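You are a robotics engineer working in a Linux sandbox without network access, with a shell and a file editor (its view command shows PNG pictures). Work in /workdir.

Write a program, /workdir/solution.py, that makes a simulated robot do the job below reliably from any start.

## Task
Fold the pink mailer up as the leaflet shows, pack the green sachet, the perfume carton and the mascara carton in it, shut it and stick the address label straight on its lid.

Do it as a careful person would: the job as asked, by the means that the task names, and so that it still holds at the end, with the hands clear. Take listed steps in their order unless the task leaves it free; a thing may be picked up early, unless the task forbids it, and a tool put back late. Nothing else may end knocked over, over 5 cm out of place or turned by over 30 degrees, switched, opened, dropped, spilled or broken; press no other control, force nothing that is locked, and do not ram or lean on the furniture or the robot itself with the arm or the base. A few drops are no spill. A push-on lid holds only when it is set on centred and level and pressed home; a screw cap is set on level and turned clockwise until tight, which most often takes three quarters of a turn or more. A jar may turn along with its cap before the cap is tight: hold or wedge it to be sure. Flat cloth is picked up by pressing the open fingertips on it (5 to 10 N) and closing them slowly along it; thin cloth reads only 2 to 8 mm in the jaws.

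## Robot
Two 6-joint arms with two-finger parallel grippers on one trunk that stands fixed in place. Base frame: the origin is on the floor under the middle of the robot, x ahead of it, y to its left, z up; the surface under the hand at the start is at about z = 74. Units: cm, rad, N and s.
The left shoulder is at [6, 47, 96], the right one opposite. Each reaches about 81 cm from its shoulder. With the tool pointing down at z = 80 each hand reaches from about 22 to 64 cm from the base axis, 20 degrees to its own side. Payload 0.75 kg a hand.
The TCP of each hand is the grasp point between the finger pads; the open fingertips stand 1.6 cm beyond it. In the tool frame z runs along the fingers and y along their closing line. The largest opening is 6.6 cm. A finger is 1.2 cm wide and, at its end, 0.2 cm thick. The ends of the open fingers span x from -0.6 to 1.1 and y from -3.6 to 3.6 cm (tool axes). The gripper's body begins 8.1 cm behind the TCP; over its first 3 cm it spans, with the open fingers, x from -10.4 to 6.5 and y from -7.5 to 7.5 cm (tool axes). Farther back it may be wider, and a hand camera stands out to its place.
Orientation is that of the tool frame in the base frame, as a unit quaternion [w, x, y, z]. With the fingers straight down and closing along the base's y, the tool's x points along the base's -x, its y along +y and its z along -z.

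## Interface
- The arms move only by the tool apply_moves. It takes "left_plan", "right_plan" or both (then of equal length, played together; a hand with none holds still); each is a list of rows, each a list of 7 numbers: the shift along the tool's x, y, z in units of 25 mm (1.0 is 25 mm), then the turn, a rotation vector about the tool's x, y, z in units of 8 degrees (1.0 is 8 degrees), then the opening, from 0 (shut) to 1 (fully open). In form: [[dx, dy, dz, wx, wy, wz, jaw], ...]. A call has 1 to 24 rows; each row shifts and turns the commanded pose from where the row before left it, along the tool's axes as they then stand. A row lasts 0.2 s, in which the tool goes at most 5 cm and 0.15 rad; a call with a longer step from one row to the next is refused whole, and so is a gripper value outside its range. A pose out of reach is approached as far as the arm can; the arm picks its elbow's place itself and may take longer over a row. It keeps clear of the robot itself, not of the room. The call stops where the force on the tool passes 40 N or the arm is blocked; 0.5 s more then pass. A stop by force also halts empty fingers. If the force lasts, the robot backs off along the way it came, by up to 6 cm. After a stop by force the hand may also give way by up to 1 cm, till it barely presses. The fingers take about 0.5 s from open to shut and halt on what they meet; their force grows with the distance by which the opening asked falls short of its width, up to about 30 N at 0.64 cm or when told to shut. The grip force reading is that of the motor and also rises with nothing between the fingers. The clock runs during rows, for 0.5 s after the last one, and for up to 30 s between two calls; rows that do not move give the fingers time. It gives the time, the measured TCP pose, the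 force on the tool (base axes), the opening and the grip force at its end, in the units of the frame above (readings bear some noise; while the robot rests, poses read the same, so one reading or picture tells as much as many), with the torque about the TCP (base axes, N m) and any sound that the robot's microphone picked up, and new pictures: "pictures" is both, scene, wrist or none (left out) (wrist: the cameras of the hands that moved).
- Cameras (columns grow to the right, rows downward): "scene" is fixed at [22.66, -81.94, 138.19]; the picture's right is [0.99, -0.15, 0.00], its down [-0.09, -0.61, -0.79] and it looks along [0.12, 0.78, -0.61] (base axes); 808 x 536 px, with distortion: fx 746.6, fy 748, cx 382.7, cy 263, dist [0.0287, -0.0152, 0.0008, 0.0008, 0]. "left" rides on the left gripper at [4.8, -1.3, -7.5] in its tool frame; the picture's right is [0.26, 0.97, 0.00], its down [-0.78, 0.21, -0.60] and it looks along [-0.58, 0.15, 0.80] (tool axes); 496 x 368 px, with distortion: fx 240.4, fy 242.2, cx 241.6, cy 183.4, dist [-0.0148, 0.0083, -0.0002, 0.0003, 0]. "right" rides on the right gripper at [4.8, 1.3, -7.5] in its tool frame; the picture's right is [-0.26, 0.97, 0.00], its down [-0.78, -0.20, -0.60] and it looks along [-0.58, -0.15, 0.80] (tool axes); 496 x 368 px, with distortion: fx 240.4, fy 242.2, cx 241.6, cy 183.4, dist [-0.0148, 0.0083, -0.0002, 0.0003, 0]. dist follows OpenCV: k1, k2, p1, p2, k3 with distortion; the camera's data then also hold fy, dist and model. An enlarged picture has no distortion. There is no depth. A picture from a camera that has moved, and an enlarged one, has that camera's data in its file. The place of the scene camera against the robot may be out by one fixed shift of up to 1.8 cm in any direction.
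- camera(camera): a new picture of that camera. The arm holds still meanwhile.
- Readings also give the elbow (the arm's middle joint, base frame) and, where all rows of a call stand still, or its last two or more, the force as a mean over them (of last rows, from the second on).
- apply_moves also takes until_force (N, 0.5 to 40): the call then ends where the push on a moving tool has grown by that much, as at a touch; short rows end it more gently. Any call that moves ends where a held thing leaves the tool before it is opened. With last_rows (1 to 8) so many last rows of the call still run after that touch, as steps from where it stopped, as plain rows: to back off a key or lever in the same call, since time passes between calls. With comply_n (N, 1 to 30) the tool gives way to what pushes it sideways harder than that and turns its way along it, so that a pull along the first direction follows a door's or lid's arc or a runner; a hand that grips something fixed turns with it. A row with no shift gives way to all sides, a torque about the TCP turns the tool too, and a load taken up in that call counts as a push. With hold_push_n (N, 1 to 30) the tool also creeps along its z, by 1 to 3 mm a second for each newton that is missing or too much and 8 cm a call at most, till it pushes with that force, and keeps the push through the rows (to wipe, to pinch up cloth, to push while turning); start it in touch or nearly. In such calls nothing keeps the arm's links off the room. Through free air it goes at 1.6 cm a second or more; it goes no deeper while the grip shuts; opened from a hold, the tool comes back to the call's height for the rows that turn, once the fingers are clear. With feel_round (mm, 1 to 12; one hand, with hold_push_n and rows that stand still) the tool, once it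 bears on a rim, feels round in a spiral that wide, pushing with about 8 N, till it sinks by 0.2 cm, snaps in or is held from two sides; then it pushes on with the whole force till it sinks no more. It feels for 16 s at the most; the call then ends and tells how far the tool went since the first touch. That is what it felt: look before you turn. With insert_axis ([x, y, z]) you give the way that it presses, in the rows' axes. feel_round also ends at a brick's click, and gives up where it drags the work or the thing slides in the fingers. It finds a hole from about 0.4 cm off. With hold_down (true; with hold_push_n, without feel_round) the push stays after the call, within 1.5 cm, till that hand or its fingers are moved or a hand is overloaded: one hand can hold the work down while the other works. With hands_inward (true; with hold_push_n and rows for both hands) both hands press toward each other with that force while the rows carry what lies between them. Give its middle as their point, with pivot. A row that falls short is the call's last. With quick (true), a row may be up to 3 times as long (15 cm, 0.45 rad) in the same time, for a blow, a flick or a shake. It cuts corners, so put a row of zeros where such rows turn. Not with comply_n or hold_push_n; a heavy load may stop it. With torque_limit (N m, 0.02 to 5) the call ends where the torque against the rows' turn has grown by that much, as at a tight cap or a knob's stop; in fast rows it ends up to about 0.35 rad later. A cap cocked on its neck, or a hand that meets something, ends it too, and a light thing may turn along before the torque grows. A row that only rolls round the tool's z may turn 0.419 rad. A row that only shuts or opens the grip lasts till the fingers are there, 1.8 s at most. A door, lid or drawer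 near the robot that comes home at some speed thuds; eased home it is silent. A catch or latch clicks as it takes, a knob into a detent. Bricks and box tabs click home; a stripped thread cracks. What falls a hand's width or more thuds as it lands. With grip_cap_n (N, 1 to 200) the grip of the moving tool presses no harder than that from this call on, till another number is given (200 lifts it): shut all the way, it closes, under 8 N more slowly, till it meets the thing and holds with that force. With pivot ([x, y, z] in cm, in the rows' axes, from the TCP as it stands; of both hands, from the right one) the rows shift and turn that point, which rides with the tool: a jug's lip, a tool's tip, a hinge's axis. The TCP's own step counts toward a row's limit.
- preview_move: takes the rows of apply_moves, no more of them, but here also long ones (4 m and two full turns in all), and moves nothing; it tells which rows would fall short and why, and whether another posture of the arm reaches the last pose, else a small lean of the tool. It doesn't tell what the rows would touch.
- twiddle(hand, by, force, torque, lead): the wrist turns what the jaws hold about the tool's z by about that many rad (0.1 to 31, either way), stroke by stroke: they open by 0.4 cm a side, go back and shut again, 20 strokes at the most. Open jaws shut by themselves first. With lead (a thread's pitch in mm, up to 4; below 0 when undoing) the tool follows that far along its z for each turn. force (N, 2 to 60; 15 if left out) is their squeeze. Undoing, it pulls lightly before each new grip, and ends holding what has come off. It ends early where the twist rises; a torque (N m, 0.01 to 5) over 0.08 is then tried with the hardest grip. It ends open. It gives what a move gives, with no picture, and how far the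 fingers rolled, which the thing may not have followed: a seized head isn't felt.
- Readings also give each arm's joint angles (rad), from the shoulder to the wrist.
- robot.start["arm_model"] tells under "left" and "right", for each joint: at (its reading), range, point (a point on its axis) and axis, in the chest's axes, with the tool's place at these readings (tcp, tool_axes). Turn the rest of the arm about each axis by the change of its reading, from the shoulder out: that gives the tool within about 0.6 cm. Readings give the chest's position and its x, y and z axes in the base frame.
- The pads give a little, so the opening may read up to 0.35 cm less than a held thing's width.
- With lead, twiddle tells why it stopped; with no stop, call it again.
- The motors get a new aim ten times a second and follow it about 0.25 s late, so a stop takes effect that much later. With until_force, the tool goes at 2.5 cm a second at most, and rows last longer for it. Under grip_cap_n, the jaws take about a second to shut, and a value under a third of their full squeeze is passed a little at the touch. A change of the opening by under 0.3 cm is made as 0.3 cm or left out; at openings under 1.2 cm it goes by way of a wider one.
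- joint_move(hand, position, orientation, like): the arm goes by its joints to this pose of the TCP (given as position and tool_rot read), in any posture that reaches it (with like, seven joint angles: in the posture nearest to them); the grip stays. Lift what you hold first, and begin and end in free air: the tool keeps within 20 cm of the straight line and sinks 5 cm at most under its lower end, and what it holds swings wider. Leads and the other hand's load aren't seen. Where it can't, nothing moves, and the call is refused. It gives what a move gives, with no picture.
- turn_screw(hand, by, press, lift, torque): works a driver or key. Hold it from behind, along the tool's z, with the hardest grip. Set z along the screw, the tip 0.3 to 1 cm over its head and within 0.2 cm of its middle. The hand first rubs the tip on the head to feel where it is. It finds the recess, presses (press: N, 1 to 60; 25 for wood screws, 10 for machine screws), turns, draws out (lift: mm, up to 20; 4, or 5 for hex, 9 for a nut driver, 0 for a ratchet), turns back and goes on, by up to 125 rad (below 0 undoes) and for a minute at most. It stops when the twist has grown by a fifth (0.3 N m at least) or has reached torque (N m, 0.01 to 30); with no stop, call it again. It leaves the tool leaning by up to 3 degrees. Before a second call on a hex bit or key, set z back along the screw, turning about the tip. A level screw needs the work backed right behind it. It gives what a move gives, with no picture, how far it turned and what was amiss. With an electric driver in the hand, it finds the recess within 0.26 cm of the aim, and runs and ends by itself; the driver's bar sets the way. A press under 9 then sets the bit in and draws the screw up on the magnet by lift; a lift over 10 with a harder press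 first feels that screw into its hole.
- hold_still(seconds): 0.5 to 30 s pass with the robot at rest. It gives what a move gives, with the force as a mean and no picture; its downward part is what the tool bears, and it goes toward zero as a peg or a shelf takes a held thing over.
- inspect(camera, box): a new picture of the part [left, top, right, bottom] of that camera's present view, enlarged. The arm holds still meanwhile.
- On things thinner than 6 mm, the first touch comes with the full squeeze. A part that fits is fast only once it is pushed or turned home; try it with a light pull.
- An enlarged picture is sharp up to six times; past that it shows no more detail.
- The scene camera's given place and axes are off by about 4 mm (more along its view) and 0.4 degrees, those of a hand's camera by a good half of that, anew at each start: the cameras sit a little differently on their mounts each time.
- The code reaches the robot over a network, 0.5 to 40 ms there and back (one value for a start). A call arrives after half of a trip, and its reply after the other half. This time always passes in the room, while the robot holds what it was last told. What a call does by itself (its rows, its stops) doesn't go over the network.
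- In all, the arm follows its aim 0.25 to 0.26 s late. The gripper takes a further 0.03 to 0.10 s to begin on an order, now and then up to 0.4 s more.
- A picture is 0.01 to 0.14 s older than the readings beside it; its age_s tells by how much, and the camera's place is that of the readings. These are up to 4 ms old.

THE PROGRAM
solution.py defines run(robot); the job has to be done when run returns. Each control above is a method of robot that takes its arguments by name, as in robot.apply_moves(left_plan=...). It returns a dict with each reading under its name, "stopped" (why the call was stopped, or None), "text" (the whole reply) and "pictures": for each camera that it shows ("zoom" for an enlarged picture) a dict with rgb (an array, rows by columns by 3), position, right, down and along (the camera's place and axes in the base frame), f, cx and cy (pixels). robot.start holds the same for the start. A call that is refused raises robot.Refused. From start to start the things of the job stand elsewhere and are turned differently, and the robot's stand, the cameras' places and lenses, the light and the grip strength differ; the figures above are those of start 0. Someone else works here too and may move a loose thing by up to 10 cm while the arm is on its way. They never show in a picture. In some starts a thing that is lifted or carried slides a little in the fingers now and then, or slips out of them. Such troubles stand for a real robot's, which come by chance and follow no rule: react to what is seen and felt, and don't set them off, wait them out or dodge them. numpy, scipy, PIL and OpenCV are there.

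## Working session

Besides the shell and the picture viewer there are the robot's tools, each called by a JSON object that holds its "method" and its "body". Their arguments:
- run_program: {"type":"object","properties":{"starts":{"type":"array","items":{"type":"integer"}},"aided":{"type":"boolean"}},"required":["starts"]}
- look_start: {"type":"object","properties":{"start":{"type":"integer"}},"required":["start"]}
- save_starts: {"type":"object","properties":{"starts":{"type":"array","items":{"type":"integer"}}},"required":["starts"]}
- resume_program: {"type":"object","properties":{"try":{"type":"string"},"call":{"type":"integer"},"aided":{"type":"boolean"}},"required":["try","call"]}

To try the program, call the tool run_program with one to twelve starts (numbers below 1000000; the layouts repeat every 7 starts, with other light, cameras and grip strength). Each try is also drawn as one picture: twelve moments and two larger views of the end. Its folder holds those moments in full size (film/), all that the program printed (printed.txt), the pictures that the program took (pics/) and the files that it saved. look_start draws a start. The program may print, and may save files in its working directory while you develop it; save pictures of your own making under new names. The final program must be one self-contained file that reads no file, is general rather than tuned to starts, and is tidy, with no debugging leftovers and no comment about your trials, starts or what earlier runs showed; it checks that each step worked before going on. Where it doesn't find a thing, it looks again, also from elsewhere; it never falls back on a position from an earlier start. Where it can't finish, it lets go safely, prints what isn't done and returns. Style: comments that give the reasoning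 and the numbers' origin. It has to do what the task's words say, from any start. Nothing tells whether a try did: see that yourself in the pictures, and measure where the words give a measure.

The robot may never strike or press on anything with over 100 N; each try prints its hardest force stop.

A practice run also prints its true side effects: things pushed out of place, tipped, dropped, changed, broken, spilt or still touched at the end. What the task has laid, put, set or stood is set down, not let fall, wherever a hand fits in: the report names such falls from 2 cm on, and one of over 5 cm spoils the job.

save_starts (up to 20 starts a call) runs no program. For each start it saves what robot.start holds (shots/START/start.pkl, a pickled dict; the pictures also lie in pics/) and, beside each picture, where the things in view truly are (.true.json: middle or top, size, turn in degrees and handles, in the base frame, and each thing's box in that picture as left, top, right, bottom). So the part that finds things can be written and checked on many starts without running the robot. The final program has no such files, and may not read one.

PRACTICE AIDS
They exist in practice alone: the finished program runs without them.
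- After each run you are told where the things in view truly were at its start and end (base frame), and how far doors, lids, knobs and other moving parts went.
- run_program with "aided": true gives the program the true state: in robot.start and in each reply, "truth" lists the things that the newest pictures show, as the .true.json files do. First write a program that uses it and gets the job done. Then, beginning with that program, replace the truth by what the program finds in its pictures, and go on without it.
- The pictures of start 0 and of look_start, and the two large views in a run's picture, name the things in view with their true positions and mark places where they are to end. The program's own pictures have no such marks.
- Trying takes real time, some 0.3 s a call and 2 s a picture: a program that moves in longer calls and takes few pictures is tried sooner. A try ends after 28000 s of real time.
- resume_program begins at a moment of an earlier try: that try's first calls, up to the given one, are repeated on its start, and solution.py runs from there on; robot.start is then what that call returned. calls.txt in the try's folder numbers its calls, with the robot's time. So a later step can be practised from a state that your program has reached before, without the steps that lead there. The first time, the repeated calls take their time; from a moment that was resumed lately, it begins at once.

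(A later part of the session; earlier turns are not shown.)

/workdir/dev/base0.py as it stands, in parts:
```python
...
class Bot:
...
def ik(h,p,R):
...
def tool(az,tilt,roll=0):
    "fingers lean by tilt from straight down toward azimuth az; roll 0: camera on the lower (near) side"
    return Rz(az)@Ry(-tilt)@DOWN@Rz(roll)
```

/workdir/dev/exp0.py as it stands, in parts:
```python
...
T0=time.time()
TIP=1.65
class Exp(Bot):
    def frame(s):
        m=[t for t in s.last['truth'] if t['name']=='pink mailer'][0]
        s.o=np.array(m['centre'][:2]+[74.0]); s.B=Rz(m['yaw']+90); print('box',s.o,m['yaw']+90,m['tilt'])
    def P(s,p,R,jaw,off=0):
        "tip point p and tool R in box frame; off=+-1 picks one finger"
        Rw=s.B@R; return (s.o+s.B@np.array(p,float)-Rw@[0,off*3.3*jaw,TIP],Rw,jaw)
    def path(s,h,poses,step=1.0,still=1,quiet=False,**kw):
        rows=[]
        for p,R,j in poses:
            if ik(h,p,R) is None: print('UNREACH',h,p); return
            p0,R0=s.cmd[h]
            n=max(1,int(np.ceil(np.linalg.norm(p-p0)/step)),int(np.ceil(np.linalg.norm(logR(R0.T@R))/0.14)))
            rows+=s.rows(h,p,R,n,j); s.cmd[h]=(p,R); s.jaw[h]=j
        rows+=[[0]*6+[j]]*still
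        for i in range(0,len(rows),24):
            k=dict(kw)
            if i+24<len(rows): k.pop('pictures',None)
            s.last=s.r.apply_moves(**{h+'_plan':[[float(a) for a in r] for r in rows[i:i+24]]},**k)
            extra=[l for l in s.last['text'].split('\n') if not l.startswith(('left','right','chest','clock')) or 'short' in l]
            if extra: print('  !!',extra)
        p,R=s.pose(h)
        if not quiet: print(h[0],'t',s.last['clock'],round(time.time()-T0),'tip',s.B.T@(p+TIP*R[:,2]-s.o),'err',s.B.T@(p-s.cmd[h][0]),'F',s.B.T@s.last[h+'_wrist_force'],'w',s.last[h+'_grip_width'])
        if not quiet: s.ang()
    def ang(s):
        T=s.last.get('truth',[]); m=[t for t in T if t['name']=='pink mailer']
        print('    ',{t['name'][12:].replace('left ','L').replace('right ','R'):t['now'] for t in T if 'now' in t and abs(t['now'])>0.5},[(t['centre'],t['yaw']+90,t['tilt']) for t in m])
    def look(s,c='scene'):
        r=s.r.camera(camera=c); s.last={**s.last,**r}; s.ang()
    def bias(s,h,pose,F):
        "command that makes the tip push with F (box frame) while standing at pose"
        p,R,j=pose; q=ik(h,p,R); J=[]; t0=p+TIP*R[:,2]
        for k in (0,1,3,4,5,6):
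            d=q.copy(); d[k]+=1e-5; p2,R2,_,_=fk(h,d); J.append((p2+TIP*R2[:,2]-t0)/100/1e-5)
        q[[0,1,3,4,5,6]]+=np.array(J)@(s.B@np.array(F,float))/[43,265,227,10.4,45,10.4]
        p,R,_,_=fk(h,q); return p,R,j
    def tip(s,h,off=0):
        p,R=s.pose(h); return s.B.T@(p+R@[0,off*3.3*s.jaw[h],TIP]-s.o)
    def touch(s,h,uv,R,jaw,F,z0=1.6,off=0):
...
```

{"method": "run_program", "body": {"starts": [2], "aided": true}}

```text
start 2: the program ran to its end; ended at 29 s after 22 calls; force stops 0; side effects: swap box is still touched; picture: runs/009_start2/film.png
truly, at the start (base frame, cm): pink mailer middle [37.0, -1.5, 74.1], turned -85.0 degrees; green sachet middle [46.6, -34.2, 78.4], turned -90.0 degrees; pink mailer inside top [37.4, -1.5, 74.3], turned -85.0 degrees; perfume carton middle [39.1, -34.2, 77.2], turned -87.0 degrees; mascara carton middle [31.6, -34.2, 77.2], turned -81.0 degrees; address label middle [38.8, 37.5, 81.5], turned -105.0 degrees; pink mailer left outer wall middle [35.8, 10.9, 74.1], turned to -0.0 degrees (shut 90.0, open 0.0); pink mailer left front ear middle [27.3, 9.2, 74.1], turned to -0.0 degrees (shut 90.0, open 0.0); pink mailer front wall middle [28.2, -2.3, 74.1], turned to 0.0 degrees (shut 90.0, open 0.0); pink mailer left wall top middle [35.5, 14.4, 74.1], turned to 0.0 degrees (shut 90.0, open 0.0); pink mailer left back ear middle [44.6, 10.7, 74.1], turned to 0.0 degrees (shut 90.0, open 0.0); pink mailer back wall middle [45.7, -0.7, 74.1], turned to -0.0 degrees (shut 90.0, open 0.0); pink mailer left inner wall middle [35.2, 17.8, 74.1], turned to 0.0 degrees (shut 90.0, open 0.0); pink mailer right outer wall middle [38.1, -14.0, 74.1], turned to -0.0 degrees (shut 90.0, open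 0.0); pink mailer right front ear middle [29.4, -13.7, 74.1], turned to -0.0 degrees (shut 90.0, open 0.0); pink mailer left lid wing middle [53.4, 10.5, 74.1], turned to 0.0 degrees (shut 90.0, open 0.0)
truly, at the end (base frame, cm): pink mailer middle [37.8, -0.9, 74.1], turned -84.0 degrees; green sachet middle [46.6, -34.2, 78.4], turned -90.0 degrees; pink mailer inside top [38.2, -0.9, 74.3], turned -84.0 degrees; perfume carton middle [39.1, -34.2, 77.2], turned -87.0 degrees; mascara carton middle [31.6, -34.2, 77.2], turned -81.0 degrees; address label middle [38.8, 37.5, 81.5], turned -105.0 degrees; pink mailer back wall middle [46.6, -0.1, 74.2], turned to 0.0 degrees (shut 90.0, open 0.0); pink mailer front wall middle [29.1, -1.8, 74.2], turned to 1.1 degrees (shut 90.0, open 0.0); pink mailer right back ear middle [47.6, -11.5, 74.2], turned to 0.3 degrees (shut 90.0, open 0.0); pink mailer right outer wall middle [39.0, -13.4, 74.2], turned to 0.3 degrees (shut 90.0, open 0.0); pink mailer right front ear middle [30.3, -13.2, 74.2], turned to 0.0 degrees (shut 90.0, open 0.0); pink mailer left back ear middle [45.3, 11.3, 74.2], turned to 0.1 degrees (shut 90.0, open 0.0); pink mailer left outer wall middle [36.6, 11.5, 74.2], turned to 0.2 degrees (shut 90.0, open 0.0); pink mailer lid middle [55.2, 0.8, 74.2], turned to -0.0 degrees (shut 90.0, open 0.0); pink mailer right wall top middle [39.4, -16.8, 74.2], turned to -0.0 degrees (shut 90.0, open 0.0); pink mailer left front ear middle [28.1, 9.7, 74.2], turned to 0.1 degrees (shut 90.0, open 0.0)
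truly, parts that move: pink mailer left outer wall turns from 90 (shut) to 0 (open) degrees: -0 at the start, -0 to 0.2 on the way, 0.2 at the end; pink mailer left front ear turns from 90 (shut) to 0 (open) degrees: -0 at the start, -0 to 0.1 on the way, 0.1 at the end; pink mailer front wall turns from 90 (shut) to 0 (open) degrees: 0 at the start, 0 to 1.2 on the way, 1.1 at the end; pink mailer left wall top turns from 90 (shut) to 0 (open) degrees: 0 at the start, 0 to 0 on the way, 0 at the end; pink mailer left back ear turns from 90 (shut) to 0 (open) degrees: 0 at the start, 0 to 0.1 on the way, 0.1 at the end; pink mailer back wall turns from 90 (shut) to 0 (open) degrees: -0 at the start, -0 to -0 on the way, 0 at the end; pink mailer left inner wall turns from 90 (shut) to 0 (open) degrees: 0 at the start, 0 to 0 on the way, 0 at the end; pink mailer right outer wall turns from 90 (shut) to 0 (open) degrees: -0 at the start, -0 to 0.5 on the way, 0.3 at the end
box [37.  -1.5 74. ] 5.0 0
l t 4.0 7 tip [ 4.07 -2.25  3.17] err [0.07 0.25 0.17] F [-3.64  5.44  2.3 ] w 0.0
     {} [([37.0, -1.5, 74.1], 5.0, 0)]
l t 7.6 18 tip [ 4.05 -2.34  1.27] err [ 0.89 -1.68  3.08] F [ 0.54 -2.96 13.2 ] w 0.0
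     {} [([37.0, -1.6, 74.1], 5.0, 0)]
r t 10.5 27 tip [-12.72  -2.54   2.76] err [ 0.56 -0.04  0.26] F [0.31 0.07 2.4 ] w 0.0
     {} [([37.0, -1.6, 74.1], 5.0, 0)]
box [37.  -1.6 74. ] 5.0 0
r t 17.2 50 tip [-12.76  -2.66  -0.33] err [0.61 0.03 0.22] F [-0.56 -1.86  2.8 ] w 0.0
     {} [([37.0, -1.6, 74.1], 5.0, 0)]
r t 18.5 55 tip [-11.69  -3.07  -0.33] err [-1.09  0.31  0.03] F [-7.51 -5.47  4.5 ] w 0.0
     {} [([37.1, -1.6, 74.1], 5.0, 0)]
r t 19.4 58 tip [-11.62  -3.02  -0.31] err [-1.52  0.4   0.05] F [-10.33  -5.62   4.5 ] w 0.0
     {} [([37.1, -1.5, 74.1], 5.0, 0)]
r t 20.3 62 tip [-11.6   -3.01  -0.27] err [-1.63  0.27 -0.44] F [-9.17 -3.82  0.3 ] w 0.0
     {} [([37.2, -1.5, 74.1], 5.0, 0)]
r t 21.2 65 tip [-11.61  -3.    -0.21] err [-1.66  0.31 -0.78] F [-6.2   0.24 -2.3 ] w 0.0
     {'front wall': 0.8} [([37.2, -1.5, 74.1], 5.0, 0)]
r t 22.1 68 tip [-11.61  -3.18  -0.15] err [-1.7   0.18 -1.2 ] F [-5.41  1.28 -5.9 ] w 0.0
     {'front wall': 1.2} [([37.2, -1.5, 74.1], 5.0, 0)]
r t 23.1 72 tip [-9.9  -3.93  0.82] err [-0.17 -0.53 -1.01] F [-0.22 -0.18 -3.8 ] w 0.0
     {'front wall': 1.1} [([37.2, -1.5, 74.1], 5.0, 0)]
r t 24.2 75 tip [-9.45 -3.89  2.15] err [-0.24 -0.43 -0.99] F [-1.15 -0.5  -3.9 ] w 0.0
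     {'front wall': 1.1} [([37.2, -1.5, 74.1], 5.0, 0)]
r t 25.3 77 tip [-8.99 -3.88  3.02] err [-0.51 -0.44 -1.19] F [-1.12 -0.2  -5.3 ] w 0.0
     {'front wall': 1.1} [([37.2, -1.5, 74.1], 5.0, 0)]
r t 26.4 80 tip [-8.27 -3.72  4.1 ] err [-1.02 -0.44 -1.04] F [-7.2 -7.7 -3.7] w 0.0
     {'front wall': 1.1} [([37.6, -1.2, 74.1], 5.0, 0)]
r t 27.5 83 tip [-5.78 -3.35  5.35] err [ 0.03 -0.42 -0.06] F [-7.82 -9.05  3.7 ] w 0.0
     {'front wall': 1.1} [([37.8, -0.9, 74.1], 6.0, 0)]
r t 29.4 90 tip [-10.68  -2.62   6.37] err [ 0.33 -0.09 -0.62] F [ 4.7   5.51 -2.8 ] w 0.0
     {'front wall': 1.1} [([37.8, -0.9, 74.1], 6.0, 0)]
```

```bash
cd /workdir
cat >> dev/exp0.py <<'EOF'
    def __init__(s,robot):
        import glob,os
        class W:
            def __getattr__(w,n):
                f=getattr(robot,n)
                if not callable(f) or n=='Refused': return f
                def g(**k):
                    r=f(**k)
                    if 'clock' in r:
                        s.hist.append((r['clock'],r['left_position'],r['right_position'],dict(s.cmd),dict(s.jaw),getattr(s,'o',None),getattr(s,'B',None))); pickle.dump(s.hist,open('hist.pkl','wb'))
                    return r
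                return g
        Bot.__init__(s,robot); s.r=W(); s.hist=[]
        if robot.start['clock']>0:
            best=None
            for f in sorted(glob.glob('/workdir/runs/*/hist.pkl')):
                for e in pickle.load(open(f,'rb')):
                    d=abs(e[0]-robot.start['clock'])+np.abs(np.array(e[1])-robot.start['left_position']).sum()+np.abs(np.array(e[2])-robot.start['right_position']).sum()
                    if best is None or d<=best[0]: best=(d,e)
            print('resume',best[0]); s.cmd,s.jaw,s.o,s.B=best[1][3:]
EOF
cat dev/base0.py dev/exp0.py > solution.py; cat >> solution.py <<'EOF'
def run(robot):
    b=Exp(robot); b.frame(); P=b.P
    H=tool(-90,40)
    b.path('left',[P([6,3,15],H,0),P([6,-2.5,3],H,0),P([6,-2.5,1.2],H,0)],step=4,quiet=True)
    b.path('left',[b.bias('left',P([6,-2.5,1.1],H,0),[0,0,-14])])
    W=tool(0,10,90)
    print(W)
    O=-1 if W[0,1]>0 else 1
    b.path('right',[P([-10,-12,20],W,1,O),P([-13,-3,10],W,1,O),P([-13.3,-2.5,2.0],W,1,O)],step=4,pictures='both')
    b.frame()
    z=b.touch('right',[-13.3,-2.5],W,1,2,z0=-0.2,off=O)
    b.path('right',[b.bias('right',P([-12,-2.5,z],W,1,O),[4,0,-2])])
    for a in (5,10,15,20,35):
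        r=6.3; a=np.radians(a)
        b.path('right',[b.bias('right',P([-5.66-r*np.cos(a),-2.5,z+r*np.sin(a)],W,1,O),[4*np.cos(a),0,-4*np.sin(a)])],**({'pictures':'wrist'} if 0.3<a<0.4 else {}))
EOF
```

```text
(no output)
```

{"method": "run_program", "body": {"starts": [2], "aided": true}}

```text
start 2: the program ran to its end; ended at 20 s after 12 calls; force stops 0; side effects: swap box is still touched; swap box front is still touched; picture: runs/010_start2/film.png
truly, at the start (base frame, cm): pink mailer middle [37.0, -1.5, 74.1], turned -85.0 degrees; green sachet middle [46.6, -34.2, 78.4], turned -90.0 degrees; pink mailer inside top [37.4, -1.5, 74.3], turned -85.0 degrees; perfume carton middle [39.1, -34.2, 77.2], turned -87.0 degrees; mascara carton middle [31.6, -34.2, 77.2], turned -81.0 degrees; address label middle [38.8, 37.5, 81.5], turned -105.0 degrees; pink mailer left outer wall middle [35.8, 10.9, 74.1], turned to -0.0 degrees (shut 90.0, open 0.0); pink mailer left front ear middle [27.3, 9.2, 74.1], turned to -0.0 degrees (shut 90.0, open 0.0); pink mailer front wall middle [28.2, -2.3, 74.1], turned to 0.0 degrees (shut 90.0, open 0.0); pink mailer left wall top middle [35.5, 14.4, 74.1], turned to 0.0 degrees (shut 90.0, open 0.0); pink mailer left back ear middle [44.6, 10.7, 74.1], turned to 0.0 degrees (shut 90.0, open 0.0); pink mailer back wall middle [45.7, -0.7, 74.1], turned to -0.0 degrees (shut 90.0, open 0.0); pink mailer left inner wall middle [35.2, 17.8, 74.1], turned to 0.0 degrees (shut 90.0, open 0.0); pink mailer right outer wall middle [38.1, -14.0, 74.1], turned to -0.0 degrees (shut 90.0, open 0.0); pink mailer right front ear middle [29.4, -13.7, 74.1], turned to -0.0 degrees (shut 90.0, open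 0.0); pink mailer left lid wing middle [53.4, 10.5, 74.1], turned to 0.0 degrees (shut 90.0, open 0.0)
truly, at the end (base frame, cm): pink mailer middle [37.1, -1.6, 74.6], turned -84.0 degrees; green sachet middle [46.6, -34.2, 78.4], turned -90.0 degrees; pink mailer inside top [37.5, -1.5, 74.7], turned -84.0 degrees; perfume carton middle [39.1, -34.2, 77.2], turned -87.0 degrees; mascara carton middle [31.6, -34.2, 77.2], turned -81.0 degrees; address label middle [38.8, 37.5, 81.5], turned -105.0 degrees; pink mailer front wall middle [28.4, -2.4, 75.6], turned to 4.5 degrees (shut 90.0, open 0.0); pink mailer back wall middle [45.9, -0.7, 74.1], turned to 4.8 degrees (shut 90.0, open 0.0); pink mailer right front ear middle [29.7, -13.9, 75.6], turned to -0.0 degrees (shut 90.0, open 0.0); pink mailer right back ear middle [46.9, -12.1, 74.1], turned to 0.0 degrees (shut 90.0, open 0.0); pink mailer right outer wall middle [38.4, -14.0, 74.7], turned to 0.6 degrees (shut 90.0, open 0.0); pink mailer lid middle [54.5, 0.2, 74.2], turned to 0.0 degrees (shut 90.0, open 0.0); pink mailer left front ear middle [27.4, 9.0, 75.6], turned to -0.0 degrees (shut 90.0, open 0.0); pink mailer left back ear middle [44.6, 10.7, 74.1], turned to 0.0 degrees (shut 90.0, open 0.0); pink mailer left outer wall middle [35.9, 10.9, 74.7], turned to 0.5 degrees (shut 90.0, open 0.0); pink mailer right wall top middle [38.7, -17.5, 74.7], turned to -0.0 degrees (shut 90.0, open 0.0)
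truly, parts that move: pink mailer left outer wall turns from 90 (shut) to 0 (open) degrees: -0 at the start, -0 to 0.5 on the way, 0.5 at the end; pink mailer left front ear turns from 90 (shut) to 0 (open) degrees: -0 at the start, -0 to -0 on the way, -0 at the end; pink mailer front wall turns from 90 (shut) to 0 (open) degrees: 0 at the start, 0 to 4.5 on the way, 4.5 at the end; pink mailer left wall top turns from 90 (shut) to 0 (open) degrees: 0 at the start, 0 to 0 on the way, 0 at the end; pink mailer left back ear turns from 90 (shut) to 0 (open) degrees: 0 at the start, 0 to 0 on the way, 0 at the end; pink mailer back wall turns from 90 (shut) to 0 (open) degrees: -0 at the start, -0 to 4.8 on the way, 4.8 at the end; pink mailer left inner wall turns from 90 (shut) to 0 (open) degrees: 0 at the start, 0 to 0 on the way, 0 at the end; pink mailer right outer wall turns from 90 (shut) to 0 (open) degrees: -0 at the start, -0 to 0.6 on the way, 0.6 at the end
box [37.  -1.5 74. ] 5.0 0
l t 5.7 12 tip [ 5.97 -2.32  1.25] err [ 0.82 -1.75  3.46] F [-2.29  1.4  17.2 ] w 0.0
     {} [([37.0, -1.5, 74.1], 5.0, 0)]
[[-0.    0.98  0.17]
 [ 1.    0.    0.  ]
 [-0.    0.17 -0.98]]
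r t 10.0 23 tip [-9.51 -2.58  3.09] err [ 0.52 -0.08  0.51] F [ 0.3  -0.03  2.3 ] w 6.6
     {} [([37.0, -1.5, 74.1], 5.0, 0)]
box [37.  -1.5 74. ] 5.0 0
r t 13.3 31 tip [-9.4  -2.6   0.44] err [0.77 0.02 0.25] F [0.03 0.4  2.1 ] w 6.56
     {} [([37.0, -1.5, 74.1], 5.0, 0)]
r t 14.8 35 tip [-7.81 -3.24  0.53] err [-1.25  0.4   0.04] F [-9.72 -5.57  4.4 ] w 6.6
     {} [([37.0, -1.5, 74.2], 5.0, 0)]
r t 15.8 37 tip [-7.8  -3.25  0.56] err [-1.43  0.3  -0.68] F [-6.57 -2.84 -1.4 ] w 6.6
     {} [([37.0, -1.5, 74.2], 5.0, 0)]
r t 16.7 41 tip [-7.79 -3.32  0.61] err [-1.45  0.27 -1.13] F [-3.42  2.21 -4.7 ] w 6.6
     {'front wall': 0.7} [([37.0, -1.5, 74.2], 5.0, 0)]
r t 17.6 43 tip [-7.76 -3.37  0.96] err [-1.49  0.24 -1.27] F [-5.47  1.68 -4.7 ] w 6.6
     {'front wall': 2.0, 'back wall': 0.7} [([37.1, -1.6, 74.2], 6.0, 1)]
r t 18.5 47 tip [-7.74 -3.39  1.42] err [-1.55  0.24 -1.28] F [-5.18  1.66 -5.6 ] w 6.6
     {'front wall': 3.0, 'back wall': 1.9} [([37.1, -1.6, 74.3], 6.0, 2)]
r t 19.6 50 tip [-7.66 -3.35  2.49] err [-1.9   0.26 -1.52] F [-5.73  1.   -5.8 ] w 6.6
     {'front wall': 4.5, 'back wall': 4.8, 'Router wall': 0.6} [([37.1, -1.6, 74.6], 6.0, 5)]
```

```bash
cd /workdir; cat dev/base0.py dev/exp0.py > solution.py; cat >> solution.py <<'EOF'
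def run(robot):
    b=Exp(robot); b.frame(); P=b.P
    H=tool(-90,50)
    b.path('left',[P([1.5,6,15],H,0),P([1.5,1,3],H,0),P([1.5,1,1.3],H,0)],step=4,quiet=True)
    b.path('left',[b.bias('left',P([1.5,1,1.2],H,0),[0,0,-14])])
    W=tool(0,10,90); O=-1
    b.path('right',[P([-10,-12,20],W,1,O),P([-13,-3,10],W,1,O),P([-13.3,-2.5,2.0],W,1,O)],step=4,pictures='scene',quiet=True)
    z=-0.2
    b.path('right',[b.bias('right',P([-13.3,-2.5,z],W,1,O),[0,0,-3]),b.bias('right',P([-12,-2.5,z],W,1,O),[3,0,-2])])
    def arc(a,r,F=0):
        a=np.radians(a)
        return b.bias('right',P([-5.66-r*np.cos(a),-2.5,z+r*np.sin(a)+0.8*min(1,a*4)*np.cos(a)],W,1,O),[F*np.cos(a),0,-F*np.sin(a)])
    b.path('right',[arc(10,6.3,3),arc(20,6.3,2)])
    b.path('right',[arc(30,6.3,2),arc(40,6.3,1)])
    b.path('right',[arc(50,6.1),arc(60,5.6)])
    for a in (90,110,130):
        b.path('right',[arc(x,5) for x in range(70,a+1,10)],**({'pictures':'wrist'} if a==90 else {}))
        b.path('right',[arc(x,5) for x in range(a,49,-20)]+[arc(40,5)])
    for t in (2,6):
        b.last=b.r.hold_still(seconds=t); b.ang()
EOF
```

```text
(no output)
```

{"method": "run_program", "body": {"starts": [2], "aided": true}}

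```text
start 2: the program ran to its end; ended at 38 s after 15 calls; force stops 0; side effects: swap box is still touched; picture: runs/011_start2/film.png
truly, at the start (base frame, cm): pink mailer middle [37.0, -1.5, 74.1], turned -85.0 degrees; green sachet middle [46.6, -34.2, 78.4], turned -90.0 degrees; pink mailer inside top [37.4, -1.5, 74.3], turned -85.0 degrees; perfume carton middle [39.1, -34.2, 77.2], turned -87.0 degrees; mascara carton middle [31.6, -34.2, 77.2], turned -81.0 degrees; address label middle [38.8, 37.5, 81.5], turned -105.0 degrees; pink mailer left outer wall middle [35.8, 10.9, 74.1], turned to -0.0 degrees (shut 90.0, open 0.0); pink mailer left front ear middle [27.3, 9.2, 74.1], turned to -0.0 degrees (shut 90.0, open 0.0); pink mailer front wall middle [28.2, -2.3, 74.1], turned to 0.0 degrees (shut 90.0, open 0.0); pink mailer left wall top middle [35.5, 14.4, 74.1], turned to 0.0 degrees (shut 90.0, open 0.0); pink mailer left back ear middle [44.6, 10.7, 74.1], turned to 0.0 degrees (shut 90.0, open 0.0); pink mailer back wall middle [45.7, -0.7, 74.1], turned to -0.0 degrees (shut 90.0, open 0.0); pink mailer left inner wall middle [35.2, 17.8, 74.1], turned to 0.0 degrees (shut 90.0, open 0.0); pink mailer right outer wall middle [38.1, -14.0, 74.1], turned to -0.0 degrees (shut 90.0, open 0.0); pink mailer right front ear middle [29.4, -13.7, 74.1], turned to -0.0 degrees (shut 90.0, open 0.0); pink mailer left lid wing middle [53.4, 10.5, 74.1], turned to 0.0 degrees (shut 90.0, open 0.0)
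truly, at the end (base frame, cm): pink mailer middle [37.0, -1.5, 74.1], turned -85.0 degrees; green sachet middle [46.6, -34.2, 78.4], turned -90.0 degrees; pink mailer inside top [37.4, -1.5, 74.3], turned -85.0 degrees; perfume carton middle [39.1, -34.2, 77.2], turned -87.0 degrees; mascara carton middle [31.6, -34.2, 77.2], turned -81.0 degrees; address label middle [38.8, 37.5, 81.5], turned -105.0 degrees; pink mailer front wall middle [28.3, -2.3, 74.2], turned to 1.3 degrees (shut 90.0, open 0.0); pink mailer back wall middle [45.8, -0.7, 74.1], turned to 0.0 degrees (shut 90.0, open 0.0); pink mailer left outer wall middle [35.9, 10.9, 74.2], turned to 0.2 degrees (shut 90.0, open 0.0); pink mailer right front ear middle [29.5, -13.8, 74.2], turned to 0.0 degrees (shut 90.0, open 0.0); pink mailer left back ear middle [44.6, 10.7, 74.2], turned to 0.0 degrees (shut 90.0, open 0.0); pink mailer left front ear middle [27.3, 9.1, 74.2], turned to 0.0 degrees (shut 90.0, open 0.0); pink mailer left wall top middle [35.5, 14.4, 74.2], turned to -0.0 degrees (shut 90.0, open 0.0); pink mailer right outer wall middle [38.2, -14.0, 74.2], turned to 0.0 degrees (shut 90.0, open 0.0); pink mailer right back ear middle [46.7, -12.2, 74.2], turned to 0.0 degrees (shut 90.0, open 0.0); pink mailer right wall top middle [38.5, -17.4, 74.2], turned to -0.0 degrees (shut 90.0, open 0.0)
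truly, parts that move: pink mailer left outer wall turns from 90 (shut) to 0 (open) degrees: -0 at the start, -0 to 0.2 on the way, 0.2 at the end; pink mailer left front ear turns from 90 (shut) to 0 (open) degrees: -0 at the start, -0 to -0 on the way, 0 at the end; pink mailer front wall turns from 90 (shut) to 0 (open) degrees: 0 at the start, 0 to 1.3 on the way, 1.3 at the end; pink mailer left wall top turns from 90 (shut) to 0 (open) degrees: 0 at the start, 0 to 0 on the way, -0 at the end; pink mailer left back ear turns from 90 (shut) to 0 (open) degrees: 0 at the start, 0 to 0 on the way, 0 at the end; pink mailer back wall turns from 90 (shut) to 0 (open) degrees: -0 at the start, -0 to -0 on the way, 0 at the end; pink mailer left inner wall turns from 90 (shut) to 0 (open) degrees: 0 at the start, 0 to 0 on the way, 0 at the end; pink mailer right outer wall turns from 90 (shut) to 0 (open) degrees: -0 at the start, -0 to 0.1 on the way, 0 at the end
box [37.  -1.5 74. ] 5.0 0
l t 5.9 12 tip [1.62 1.19 1.47] err [ 0.99 -1.59  3.25] F [-2.61  3.44 18.8 ] w 0.0
     {} [([37.0, -1.5, 74.1], 5.0, 0)]
r t 12.3 35 tip [-7.82 -3.15  0.51] err [-0.69  0.24  0.14] F [-6.06 -4.99  2.4 ] w 6.6
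     {} [([37.0, -1.5, 74.1], 5.0, 0)]
r t 13.8 40 tip [-7.38 -3.65  2.29] err [-0.13 -0.56 -1.05] F [-0.3   0.03 -4.  ] w 6.6
     {'front wall': 1.3} [([37.0, -1.5, 74.1], 5.0, 0)]
r t 14.9 43 tip [-7.05 -3.26  3.96] err [-0.24 -0.45 -1.06] F [-1.55 -0.47 -3.3 ] w 6.6
     {'front wall': 1.3} [([37.0, -1.5, 74.1], 5.0, 0)]
r t 16.2 47 tip [-5.34 -2.65  5.47] err [-0.13 -0.13 -0.16] F [-3.68 -4.2  -0.1 ] w 6.6
     {'front wall': 1.3} [([37.0, -1.5, 74.1], 5.0, 0)]
r t 17.8 54 tip [-2.46 -2.63  5.41] err [-0.06 -0.11  0.03] F [-4.34 -7.15  0.7 ] w 6.6
     {'front wall': 1.3} [([37.0, -1.5, 74.1], 5.0, 0)]
r t 19.7 59 tip [-5.89 -2.86  3.44] err [ 0.36 -0.32 -0.76] F [ 4.22  6.96 -2.5 ] w 6.6
     {'front wall': 1.3} [([37.0, -1.5, 74.1], 5.0, 0)]
r t 21.8 65 tip [-1.54 -1.94  4.83] err [-0.85  0.57  0.03] F [-8.61 -6.67  2.5 ] w 6.6
     {'front wall': 1.3} [([37.0, -1.5, 74.1], 5.0, 0)]
r t 24.1 73 tip [-5.83 -2.91  3.36] err [ 0.41 -0.37 -0.83] F [ 4.7   5.51 -3.1 ] w 6.6
     {'front wall': 1.3} [([37.0, -1.5, 74.1], 5.0, 0)]
r t 26.6 80 tip [ 0.88 -2.84  3.61] err [ 0.08 -0.32 -0.07] F [-5.39 -6.56  0.8 ] w 6.6
     {'front wall': 1.3} [([37.0, -1.5, 74.1], 5.0, 0)]
r t 29.3 88 tip [-5.8  -2.84  3.35] err [ 0.45 -0.3  -0.84] F [ 5.82  5.71 -2.4 ] w 6.6
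     {'front wall': 1.3} [([37.0, -1.5, 74.1], 5.0, 0)]
     {'front wall': 1.3} [([37.0, -1.5, 74.1], 5.0, 0)]
     {'front wall': 1.3} [([37.0, -1.5, 74.1], 5.0, 0)]
```

```bash
cd /workdir; cat runs/011_start2/calls.txt | head -8; cat dev/base0.py dev/exp0.py > solution.py; cat >> solution.py <<'EOF'
def run(robot):
    b=Exp(robot); P=b.P
    W=tool(0,10,90); O=-1
    z=-0.2
    b.path('right',[b.bias('right',P([-12,-2.5,z],W,1,O),[7,0,-2])])
    def arc(a,r,F=0):
        a=np.radians(a)
        return b.bias('right',P([-5.66-r*np.cos(a),-2.5,z+r*np.sin(a)+0.8*min(1,a*4)*np.cos(a)],W,1,O),[F*np.cos(a),0,-F*np.sin(a)])
    b.path('right',[arc(5,6.3,7)])
    b.path('right',[arc(10,6.3,7)])
    b.path('right',[arc(20,6.3,6)])
    b.path('right',[arc(30,6.3,5),arc(40,6.3,4)])
    if [t['now'] for t in b.last['truth'] if 'front wall' in t['name']][0]<10: return
    b.path('right',[arc(50,6.1,2),arc(60,5.6)])
    for a in (90,110,130):
        b.path('right',[arc(x,5) for x in range(70,a+1,10)],**({'pictures':'wrist'} if a==90 else {}))
        b.path('right',[arc(x,5) for x in range(a,49,-20)]+[arc(40,5)])
    for t in (2,6):
        b.last=b.r.hold_still(seconds=t); b.ang()
EOF
```

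```text
1 4.3 s apply_moves
2 5.9 s apply_moves
3 10.2 s apply_moves
4 12.3 s apply_moves
5 13.8 s apply_moves
6 14.9 s apply_moves
7 16.2 s apply_moves
8 17.8 s apply_moves
```

{"method": "resume_program", "body": {"try": "011_start2", "call": 4, "aided": true}}

```text
start 2: the program ran to its end; ended at 18 s after 5 calls; force stops 0; side effects: swap box is still touched; picture: runs/012_start2/film.png
truly, at the start (base frame, cm): pink mailer middle [37.0, -1.5, 74.1], turned -85.0 degrees; green sachet middle [46.6, -34.2, 78.4], turned -90.0 degrees; pink mailer inside top [37.4, -1.5, 74.3], turned -85.0 degrees; perfume carton middle [39.1, -34.2, 77.2], turned -87.0 degrees; mascara carton middle [31.6, -34.2, 77.2], turned -81.0 degrees; address label middle [38.8, 37.5, 81.5], turned -105.0 degrees; pink mailer left outer wall middle [35.8, 10.9, 74.1], turned to -0.0 degrees (shut 90.0, open 0.0); pink mailer left front ear middle [27.3, 9.2, 74.1], turned to -0.0 degrees (shut 90.0, open 0.0); pink mailer front wall middle [28.2, -2.3, 74.1], turned to 0.0 degrees (shut 90.0, open 0.0); pink mailer left wall top middle [35.5, 14.4, 74.1], turned to 0.0 degrees (shut 90.0, open 0.0); pink mailer left back ear middle [44.6, 10.7, 74.1], turned to 0.0 degrees (shut 90.0, open 0.0); pink mailer back wall middle [45.7, -0.7, 74.1], turned to -0.0 degrees (shut 90.0, open 0.0); pink mailer left inner wall middle [35.2, 17.8, 74.1], turned to 0.0 degrees (shut 90.0, open 0.0); pink mailer right outer wall middle [38.1, -14.0, 74.1], turned to -0.0 degrees (shut 90.0, open 0.0); pink mailer right front ear middle [29.4, -13.7, 74.1], turned to -0.0 degrees (shut 90.0, open 0.0); pink mailer left lid wing middle [53.4, 10.5, 74.1], turned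 to 0.0 degrees (shut 90.0, open 0.0)
truly, at the end (base frame, cm): pink mailer middle [38.4, -1.4, 74.1], turned -81.0 degrees; green sachet middle [46.6, -34.2, 78.4], turned -90.0 degrees; pink mailer inside top [38.8, -1.3, 74.3], turned -81.0 degrees; perfume carton middle [39.1, -34.2, 77.2], turned -87.0 degrees; mascara carton middle [31.6, -34.2, 77.2], turned -81.0 degrees; address label middle [38.8, 37.5, 81.5], turned -105.0 degrees; pink mailer front wall middle [29.8, -2.7, 74.2], turned to 1.0 degrees (shut 90.0, open 0.0); pink mailer back wall middle [47.1, -0.1, 74.1], turned to 0.0 degrees (shut 90.0, open 0.0); pink mailer left outer wall middle [36.5, 10.9, 74.2], turned to 0.6 degrees (shut 90.0, open 0.0); pink mailer right front ear middle [31.6, -14.1, 74.2], turned to 0.0 degrees (shut 90.0, open 0.0); pink mailer left front ear middle [28.1, 8.6, 74.2], turned to 0.2 degrees (shut 90.0, open 0.0); pink mailer left back ear middle [45.2, 11.3, 74.2], turned to 0.0 degrees (shut 90.0, open 0.0); pink mailer left wall top middle [36.0, 14.4, 74.2], turned to -0.0 degrees (shut 90.0, open 0.0); pink mailer right outer wall middle [40.3, -13.8, 74.2], turned to 0.2 degrees (shut 90.0, open 0.0); pink mailer right back ear middle [48.8, -11.4, 74.2], turned to 0.1 degrees (shut 90.0, open 0.0); pink mailer right wall top middle [40.9, -17.2, 74.2], turned to -0.0 degrees (shut 90.0, open 0.0)
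truly, parts that move: pink mailer left outer wall turns from 90 (shut) to 0 (open) degrees: -0 at the start, -0 to 0.6 on the way, 0.6 at the end; pink mailer left front ear turns from 90 (shut) to 0 (open) degrees: -0 at the start, -0 to 0.2 on the way, 0.2 at the end; pink mailer front wall turns from 90 (shut) to 0 (open) degrees: 0 at the start, 0 to 1 on the way, 1 at the end; pink mailer left wall top turns from 90 (shut) to 0 (open) degrees: 0 at the start, 0 to 0 on the way, -0 at the end; pink mailer left back ear turns from 90 (shut) to 0 (open) degrees: 0 at the start, 0 to 0 on the way, 0 at the end; pink mailer back wall turns from 90 (shut) to 0 (open) degrees: -0 at the start, -0 to -0 on the way, 0 at the end; pink mailer left inner wall turns from 90 (shut) to 0 (open) degrees: 0 at the start, 0 to 0 on the way, 0 at the end; pink mailer right outer wall turns from 90 (shut) to 0 (open) degrees: -0 at the start, -0 to 0.2 on the way, 0.2 at the end
resume 0.04999999999999272
r t 13.6 36 tip [-6.58 -3.57  0.63] err [-1.75  0.89 -0.07] F [-8.98 -2.83  3.  ] w 6.6
     {} [([38.2, -1.4, 74.1], 8.0, 0)]
r t 14.7 40 tip [-6.3  -3.81  0.74] err [-1.66  0.6  -0.96] F [-3.25  4.2  -3.6 ] w 6.6
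     {} [([38.4, -1.4, 74.1], 9.0, 0)]
r t 15.6 44 tip [-4.6  -4.98  1.4 ] err [ 0.01 -0.5  -1.05] F [ 0.47  1.97 -4.2 ] w 6.6
     {'front wall': 1.0, 'Louter wall': 0.6} [([38.4, -1.4, 74.1], 9.0, 0)]
r t 16.7 48 tip [-4.97 -5.05  2.3 ] err [ 0.11 -0.82 -1.2 ] F [-0.52 -0.16 -2.9 ] w 6.6
     {'front wall': 1.0, 'Louter wall': 0.6} [([38.4, -1.4, 74.1], 9.0, 0)]
r t 17.9 51 tip [-5.44 -4.31  3.83] err [ 0.1  -0.72 -1.13] F [-1.39  0.22 -4.1 ] w 6.6
     {'front wall': 1.0, 'Louter wall': 0.6} [([38.4, -1.4, 74.1], 9.0, 0)]
```

```bash
cd /workdir
cat > /tmp/t.py <<'EOF'
import sys; sys.path.insert(0,'/workdir/dev')
from base0 import *
log=pickle.load(open('runs/007_start4/log.pkl','rb'))
I=[0,1,3,4,5,6]
Q=np.array([np.array(r[h+'_joint angles'])[I] for h,t,c,r in log[:28]]); C=np.array([ik(h,*c)[I] for h,t,c,r in log[:28]])
for j in range(6):
    d=(np.diff(C[:,j])*1000); e=((Q-C)[1:,j]*1000); o=np.argsort(d)
    print(j,' '.join(f'{d[k]:.0f}:{e[k]:.0f}' for k in o))
EOF
python3 /tmp/t.py
```

```text
0 -124:3 -113:8 -85:-0 -83:2 -73:4 -54:5 -51:4 -48:7 -46:5 -45:2 -40:4 -36:0 -26:4 -13:9 9:-5 39:-7 54:-4 61:-2 61:-6 64:-4 75:-2 76:-4 83:-1 106:-3 106:-10 126:-5 182:3
1 -186:17 -183:18 -175:19 -92:23 -91:16 -86:17 -70:15 -47:17 -41:22 -40:12 -30:17 -14:5 -10:9 0:-7 20:-4 21:2 25:-7 25:-8 27:-2 35:-4 55:-10 65:-2 83:-1 96:-12 116:-8 146:-7 221:-4
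2 -257:21 -255:3 -239:8 -229:7 -158:4 -157:-0 -93:7 -85:17 -81:8 -80:8 -77:3 -63:7 9:3 23:-7 30:-15 35:-14 38:-21 67:-16 97:-10 99:-12 108:-11 128:-9 138:-4 179:-10 229:-10 265:-13 296:-9
3 -667:-3 -503:-7 -391:-15 -346:-10 -308:-6 -171:-1 -144:-4 -87:-4 -78:-4 -69:-5 -61:-3 -56:-7 -46:-14 -6:-10 11:-17 15:-10 23:-8 36:-9 48:-9 82:-14 98:9 180:-18 217:-8 275:-0 357:-8 508:-24 647:-15
4 -439:5 -304:1 -298:5 -259:4 -235:3 -163:7 -139:12 -88:1 -74:-2 -53:3 -48:11 -32:10 -24:7 -14:0 33:-5 55:-1 66:5 66:-0 145:-3 202:7 218:-5 232:-0 302:4 311:3 312:1 326:-11 329:-3
5 -800:15 -495:26 -368:-3 -295:5 -290:-8 -207:8 -202:17 -183:10 -105:4 -84:6 -70:12 -56:9 -40:2 -11:16 38:-9 39:8 54:-3 78:1 126:5 127:-7 232:-5 316:-0 330:-6 411:-2 431:7 939:-6 1431:15
```

```bash
cd /workdir
cat dev/base0.py dev/exp0.py > solution.py; cat >> solution.py <<'EOF'
def run(robot):
    b=Exp(robot); P=b.P
    W=tool(0,10,90); O=-1
    z=-0.2
    H=tool(-90,50)
    b.path('left',[b.bias('left',P([1.5,1,1.2],H,0),[-2,0,-22])])
    b.path('right',[b.bias('right',P([-11.1,-2.9,z],W,1,O),[3.5,0,-2])])
    def arc(a,r,F=0):
        a=np.radians(a)
        return b.bias('right',P([-4.8-r*np.cos(a),-2.7,z+r*np.sin(a)+0.8*min(1,a*8)*np.cos(a)],W,1,O),[F*np.cos(a),0,-F*np.sin(a)])
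    for a in (3,6,10,20):
        b.path('right',[arc(a,6.3,3.5)],step=0.2)
    b.path('right',[arc(30,6.3,3),arc(40,6.3,2)],step=0.4)
    if [t['now'] for t in b.last['truth'] if 'front wall' in t['name']][0]<10: return
    b.path('right',[arc(50,6.1,1),arc(60,5.6)])
    for a in (90,110,130):
        b.path('right',[arc(x,5) for x in range(70,a+1,10)],**({'pictures':'wrist'} if a==90 else {}))
        b.path('right',[arc(x,5) for x in range(a,49,-20)]+[arc(40,5)])
    for t in (2,6):
        b.last=b.r.hold_still(seconds=t); b.ang()
EOF
```

```text
(no output)
```

{"method": "resume_program", "body": {"try": "011_start2", "call": 4, "aided": true}}

```text
start 2: the program ran to its end; ended at 23 s after 7 calls; force stops 0; side effects: swap box is still touched; picture: runs/013_start2/film.png
truly, at the start (base frame, cm): pink mailer middle [37.0, -1.5, 74.1], turned -85.0 degrees; green sachet middle [46.6, -34.2, 78.4], turned -90.0 degrees; pink mailer inside top [37.4, -1.5, 74.3], turned -85.0 degrees; perfume carton middle [39.1, -34.2, 77.2], turned -87.0 degrees; mascara carton middle [31.6, -34.2, 77.2], turned -81.0 degrees; address label middle [38.8, 37.5, 81.5], turned -105.0 degrees; pink mailer left outer wall middle [35.8, 10.9, 74.1], turned to -0.0 degrees (shut 90.0, open 0.0); pink mailer left front ear middle [27.3, 9.2, 74.1], turned to -0.0 degrees (shut 90.0, open 0.0); pink mailer front wall middle [28.2, -2.3, 74.1], turned to 0.0 degrees (shut 90.0, open 0.0); pink mailer left wall top middle [35.5, 14.4, 74.1], turned to 0.0 degrees (shut 90.0, open 0.0); pink mailer left back ear middle [44.6, 10.7, 74.1], turned to 0.0 degrees (shut 90.0, open 0.0); pink mailer back wall middle [45.7, -0.7, 74.1], turned to -0.0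 degrees (shut 90.0, open 0.0); pink mailer left inner wall middle [35.2, 17.8, 74.1], turned to 0.0 degrees (shut 90.0, open 0.0); pink mailer right outer wall middle [38.1, -14.0, 74.1], turned to -0.0 degrees (shut 90.0, open 0.0); pink mailer right front ear middle [29.4, -13.7, 74.1], turned to -0.0 degrees (shut 90.0, open 0.0); pink mailer left lid wing middle [53.4, 10.5, 74.1], turned to 0.0 degrees (shut 90.0, open 0.0)
truly, at the end (base frame, cm): pink mailer middle [37.0, -1.5, 74.1], turned -85.0 degrees; green sachet middle [46.6, -34.2, 78.4], turned -90.0 degrees; pink mailer inside top [37.4, -1.5, 74.3], turned -85.0 degrees; perfume carton middle [39.1, -34.2, 77.2], turned -87.0 degrees; mascara carton middle [31.6, -34.2, 77.2], turned -81.0 degrees; address label middle [38.8, 37.5, 81.5], turned -105.0 degrees; pink mailer front wall middle [28.3, -2.3, 74.2], turned to 0.1 degrees (shut 90.0, open 0.0); pink mailer back wall middle [45.8, -0.7, 74.1], turned to 0.0 degrees (shut 90.0, open 0.0); pink mailer right front ear middle [29.5, -13.8, 74.2], turned to 0.0 degrees (shut 90.0, open 0.0); pink mailer left outer wall middle [35.9, 10.9, 74.2], turned to 0.2 degrees (shut 90.0, open 0.0); pink mailer left front ear middle [27.3, 9.1, 74.2], turned to 0.0 degrees (shut 90.0, open 0.0); pink mailer right outer wall middle [38.2, -14.0, 74.2], turned to 0.1 degrees (shut 90.0, open 0.0); pink mailer left back ear middle [44.6, 10.7, 74.2], turned to 0.0 degrees (shut 90.0, open 0.0); pink mailer left wall top middle [35.6, 14.4, 74.2], turned to -0.0 degrees (shut 90.0, open 0.0); pink mailer right back ear middle [46.7, -12.1, 74.2], turned to 0.0 degrees (shut 90.0, open 0.0); pink mailer right wall top middle [38.5, -17.4, 74.2], turned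 to -0.0 degrees (shut 90.0, open 0.0)
truly, parts that move: pink mailer left outer wall turns from 90 (shut) to 0 (open) degrees: -0 at the start, -0 to 0.2 on the way, 0.2 at the end; pink mailer left front ear turns from 90 (shut) to 0 (open) degrees: -0 at the start, -0 to -0 on the way, 0 at the end; pink mailer front wall turns from 90 (shut) to 0 (open) degrees: 0 at the start, 0 to 5 on the way, 0.1 at the end; pink mailer left wall top turns from 90 (shut) to 0 (open) degrees: 0 at the start, 0 to 0 on the way, -0 at the end; pink mailer left back ear turns from 90 (shut) to 0 (open) degrees: 0 at the start, 0 to 0 on the way, 0 at the end; pink mailer back wall turns from 90 (shut) to 0 (open) degrees: -0 at the start, -0 to -0 on the way, 0 at the end; pink mailer left inner wall turns from 90 (shut) to 0 (open) degrees: 0 at the start, 0 to 0 on the way, 0 at the end; pink mailer right outer wall turns from 90 (shut) to 0 (open) degrees: -0 at the start, -0 to 0.1 on the way, 0.1 at the end
resume 0.04999999999999272
l t 13.6 40 tip [0.45 0.73 1.44] err [ 1.69 -2.62  4.95] F [-1.74  1.86 29.6 ] w 0.0
     {} [([37.0, -1.5, 74.1], 5.0, 0)]
r t 14.7 45 tip [-7.76 -3.08  0.53] err [-1.77  0.86  0.12] F [-10.66  -3.68   6.4 ] w 6.6
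     {} [([37.0, -1.5, 74.1], 5.0, 0)]
r t 16.4 51 tip [-7.79 -3.08  0.7 ] err [-1.97  0.58 -0.59] F [-10.25  -3.52  -1.1 ] w 6.6
     {'front wall': 1.8} [([37.0, -1.5, 74.1], 5.0, 0)]
r t 17.9 57 tip [-7.77 -3.05  0.8 ] err [-1.97  0.63 -1.13] F [-4.99  4.95 -3.8 ] w 6.6
     {'front wall': 2.8} [([37.0, -1.5, 74.1], 5.0, 0)]
r t 19.3 62 tip [-7.75 -3.05  1.05] err [-1.98  0.65 -1.41] F [-5.94  5.54 -5.  ] w 6.6
     {'front wall': 5.0} [([37.0, -1.5, 74.1], 5.0, 0)]
r t 21.0 68 tip [-5.65 -4.28  2.3 ] err [-0.06 -0.55 -1.1 ] F [-0.53 -0.35 -4.  ] w 6.6
     {} [([37.0, -1.5, 74.1], 5.0, 0)]
r t 22.9 75 tip [-5.71 -3.76  3.88] err [-0.17 -0.49 -1.12] F [-0.92  0.98 -4.3 ] w 6.6
     {} [([37.0, -1.5, 74.1], 5.0, 0)]
```

```bash
cd /workdir; python3 - <<'EOF'
s=open('dev/exp0.py').read()
s=s.replace("""        if not quiet: print(h[0],'t',s.last['clock'],round(time.time()-T0),'tip',s.B.T@(p+TIP*R[:,2]-s.o),'err',s.B.T@(p-s.cmd[h][0]),'F',s.B.T@s.last[h+'_wrist_force'],'w',s.last[h+'_grip_width'])""",
"""        f=lambda v:' '.join(f'{a:.1f}' for a in v)
        if not quiet: print(h[0],s.last['clock'],'tip',f(s.tip(h,getattr(s,'off',{}).get(h,0))),'err',f(s.B.T@(p-s.cmd[h][0])),'F',f(s.B.T@s.last[h+'_wrist_force']),end=' ')""")
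s=s.replace("""print('    ',{t['name'][12:].replace('left ','L').replace('right ','R'):t['now'] for t in T if 'now' in t and abs(t['now'])>0.5},[(t['centre'],t['yaw']+90,t['tilt']) for t in m])""",
"""print('|',' '.join(''.join(w[0] for w in t['name'][12:].split()).upper()+'='+str(t['now']) for t in T if 'now' in t and abs(t['now'])>0.9),'|',*[f"{t['centre'][0]} {t['centre'][1]} {t['centre'][2]} y{t['yaw']+90:.0f} t{t['tilt']}" for t in m])
    def now(s,n): return ([t['now'] for t in s.last['truth'] if t['name']=='pink mailer '+n]+[np.nan])[0]""")
open('dev/exp0.py','w').write(s)
EOF
cat dev/base0.py dev/exp0.py > solution.py; cat >> solution.py <<'EOF'
def run(robot):
    b=Exp(robot); b.frame(); P=b.P
    H=tool(-90,50)
    b.path('left',[P([-3,6,15],H,0),P([-3,3,3],H,0),P([-3,3,1.3],H,0),b.bias('left',P([-3,3,1.2],H,0),[0,0,-16])],step=4)
    W=tool(90,15,90); O=-1; b.off={'right':O}
    print(W[:,1])
    def lift(name,u,hv,L,angs,F):
        b.path('right',[P([u,hv-L-1.5,8],W,1,O),P([u,hv-L-1.5,1.5],W,1,O)],step=4,quiet=True)
        z=b.touch('right',[u,hv-L-1.5],W,1,2,z0=0.0,off=O)
        b.path('right',[b.bias('right',P([u,hv-L+0.6,z],W,1,O),[0,2,-2])])
        t=b.tip('right',O); h0=t[1]+L
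        def arc(a,r,F=0):
            a=np.radians(a)
            return b.bias('right',P([t[0],h0-r*np.cos(a),z+r*np.sin(a)+0.8*min(1,a*8)*np.cos(a)],W,1,O),[0,F*np.cos(a),-F*np.sin(a)])
        for a in angs:
            b.path('right',[arc(a,L,F)],step=0.4,still=0)
        return arc
    b.path('right',[P([-8,-16,20],W,1,O)],step=4,pictures='both',quiet=True)
    arc=lift('ear',-8.2,-8.98,5.27,(0,5,10,15,20,30,40,50),4)
    if b.now('right front ear')>20:
        b.path('right',[arc(60,4.3)])
        for a in (70,90,110,130):
            b.path('right',[arc(x,4) for x in range(70,a+1,10)])
            b.path('right',[arc(x,4.2) for x in range(a,29,-20)]+[arc(25,4.2)])
        for t in (2,6):
            b.last=b.r.hold_still(seconds=t); b.ang()
    b.path('right',[P([-8,-16,9],W,1,O)],step=4,quiet=True)
    b.frame()
    arc=lift('side',-0.5,-9.31,13.1,(0,3,6,10,15,20,30,40,50),4)
    b.look('right')
EOF
```

```text
(no output)
```

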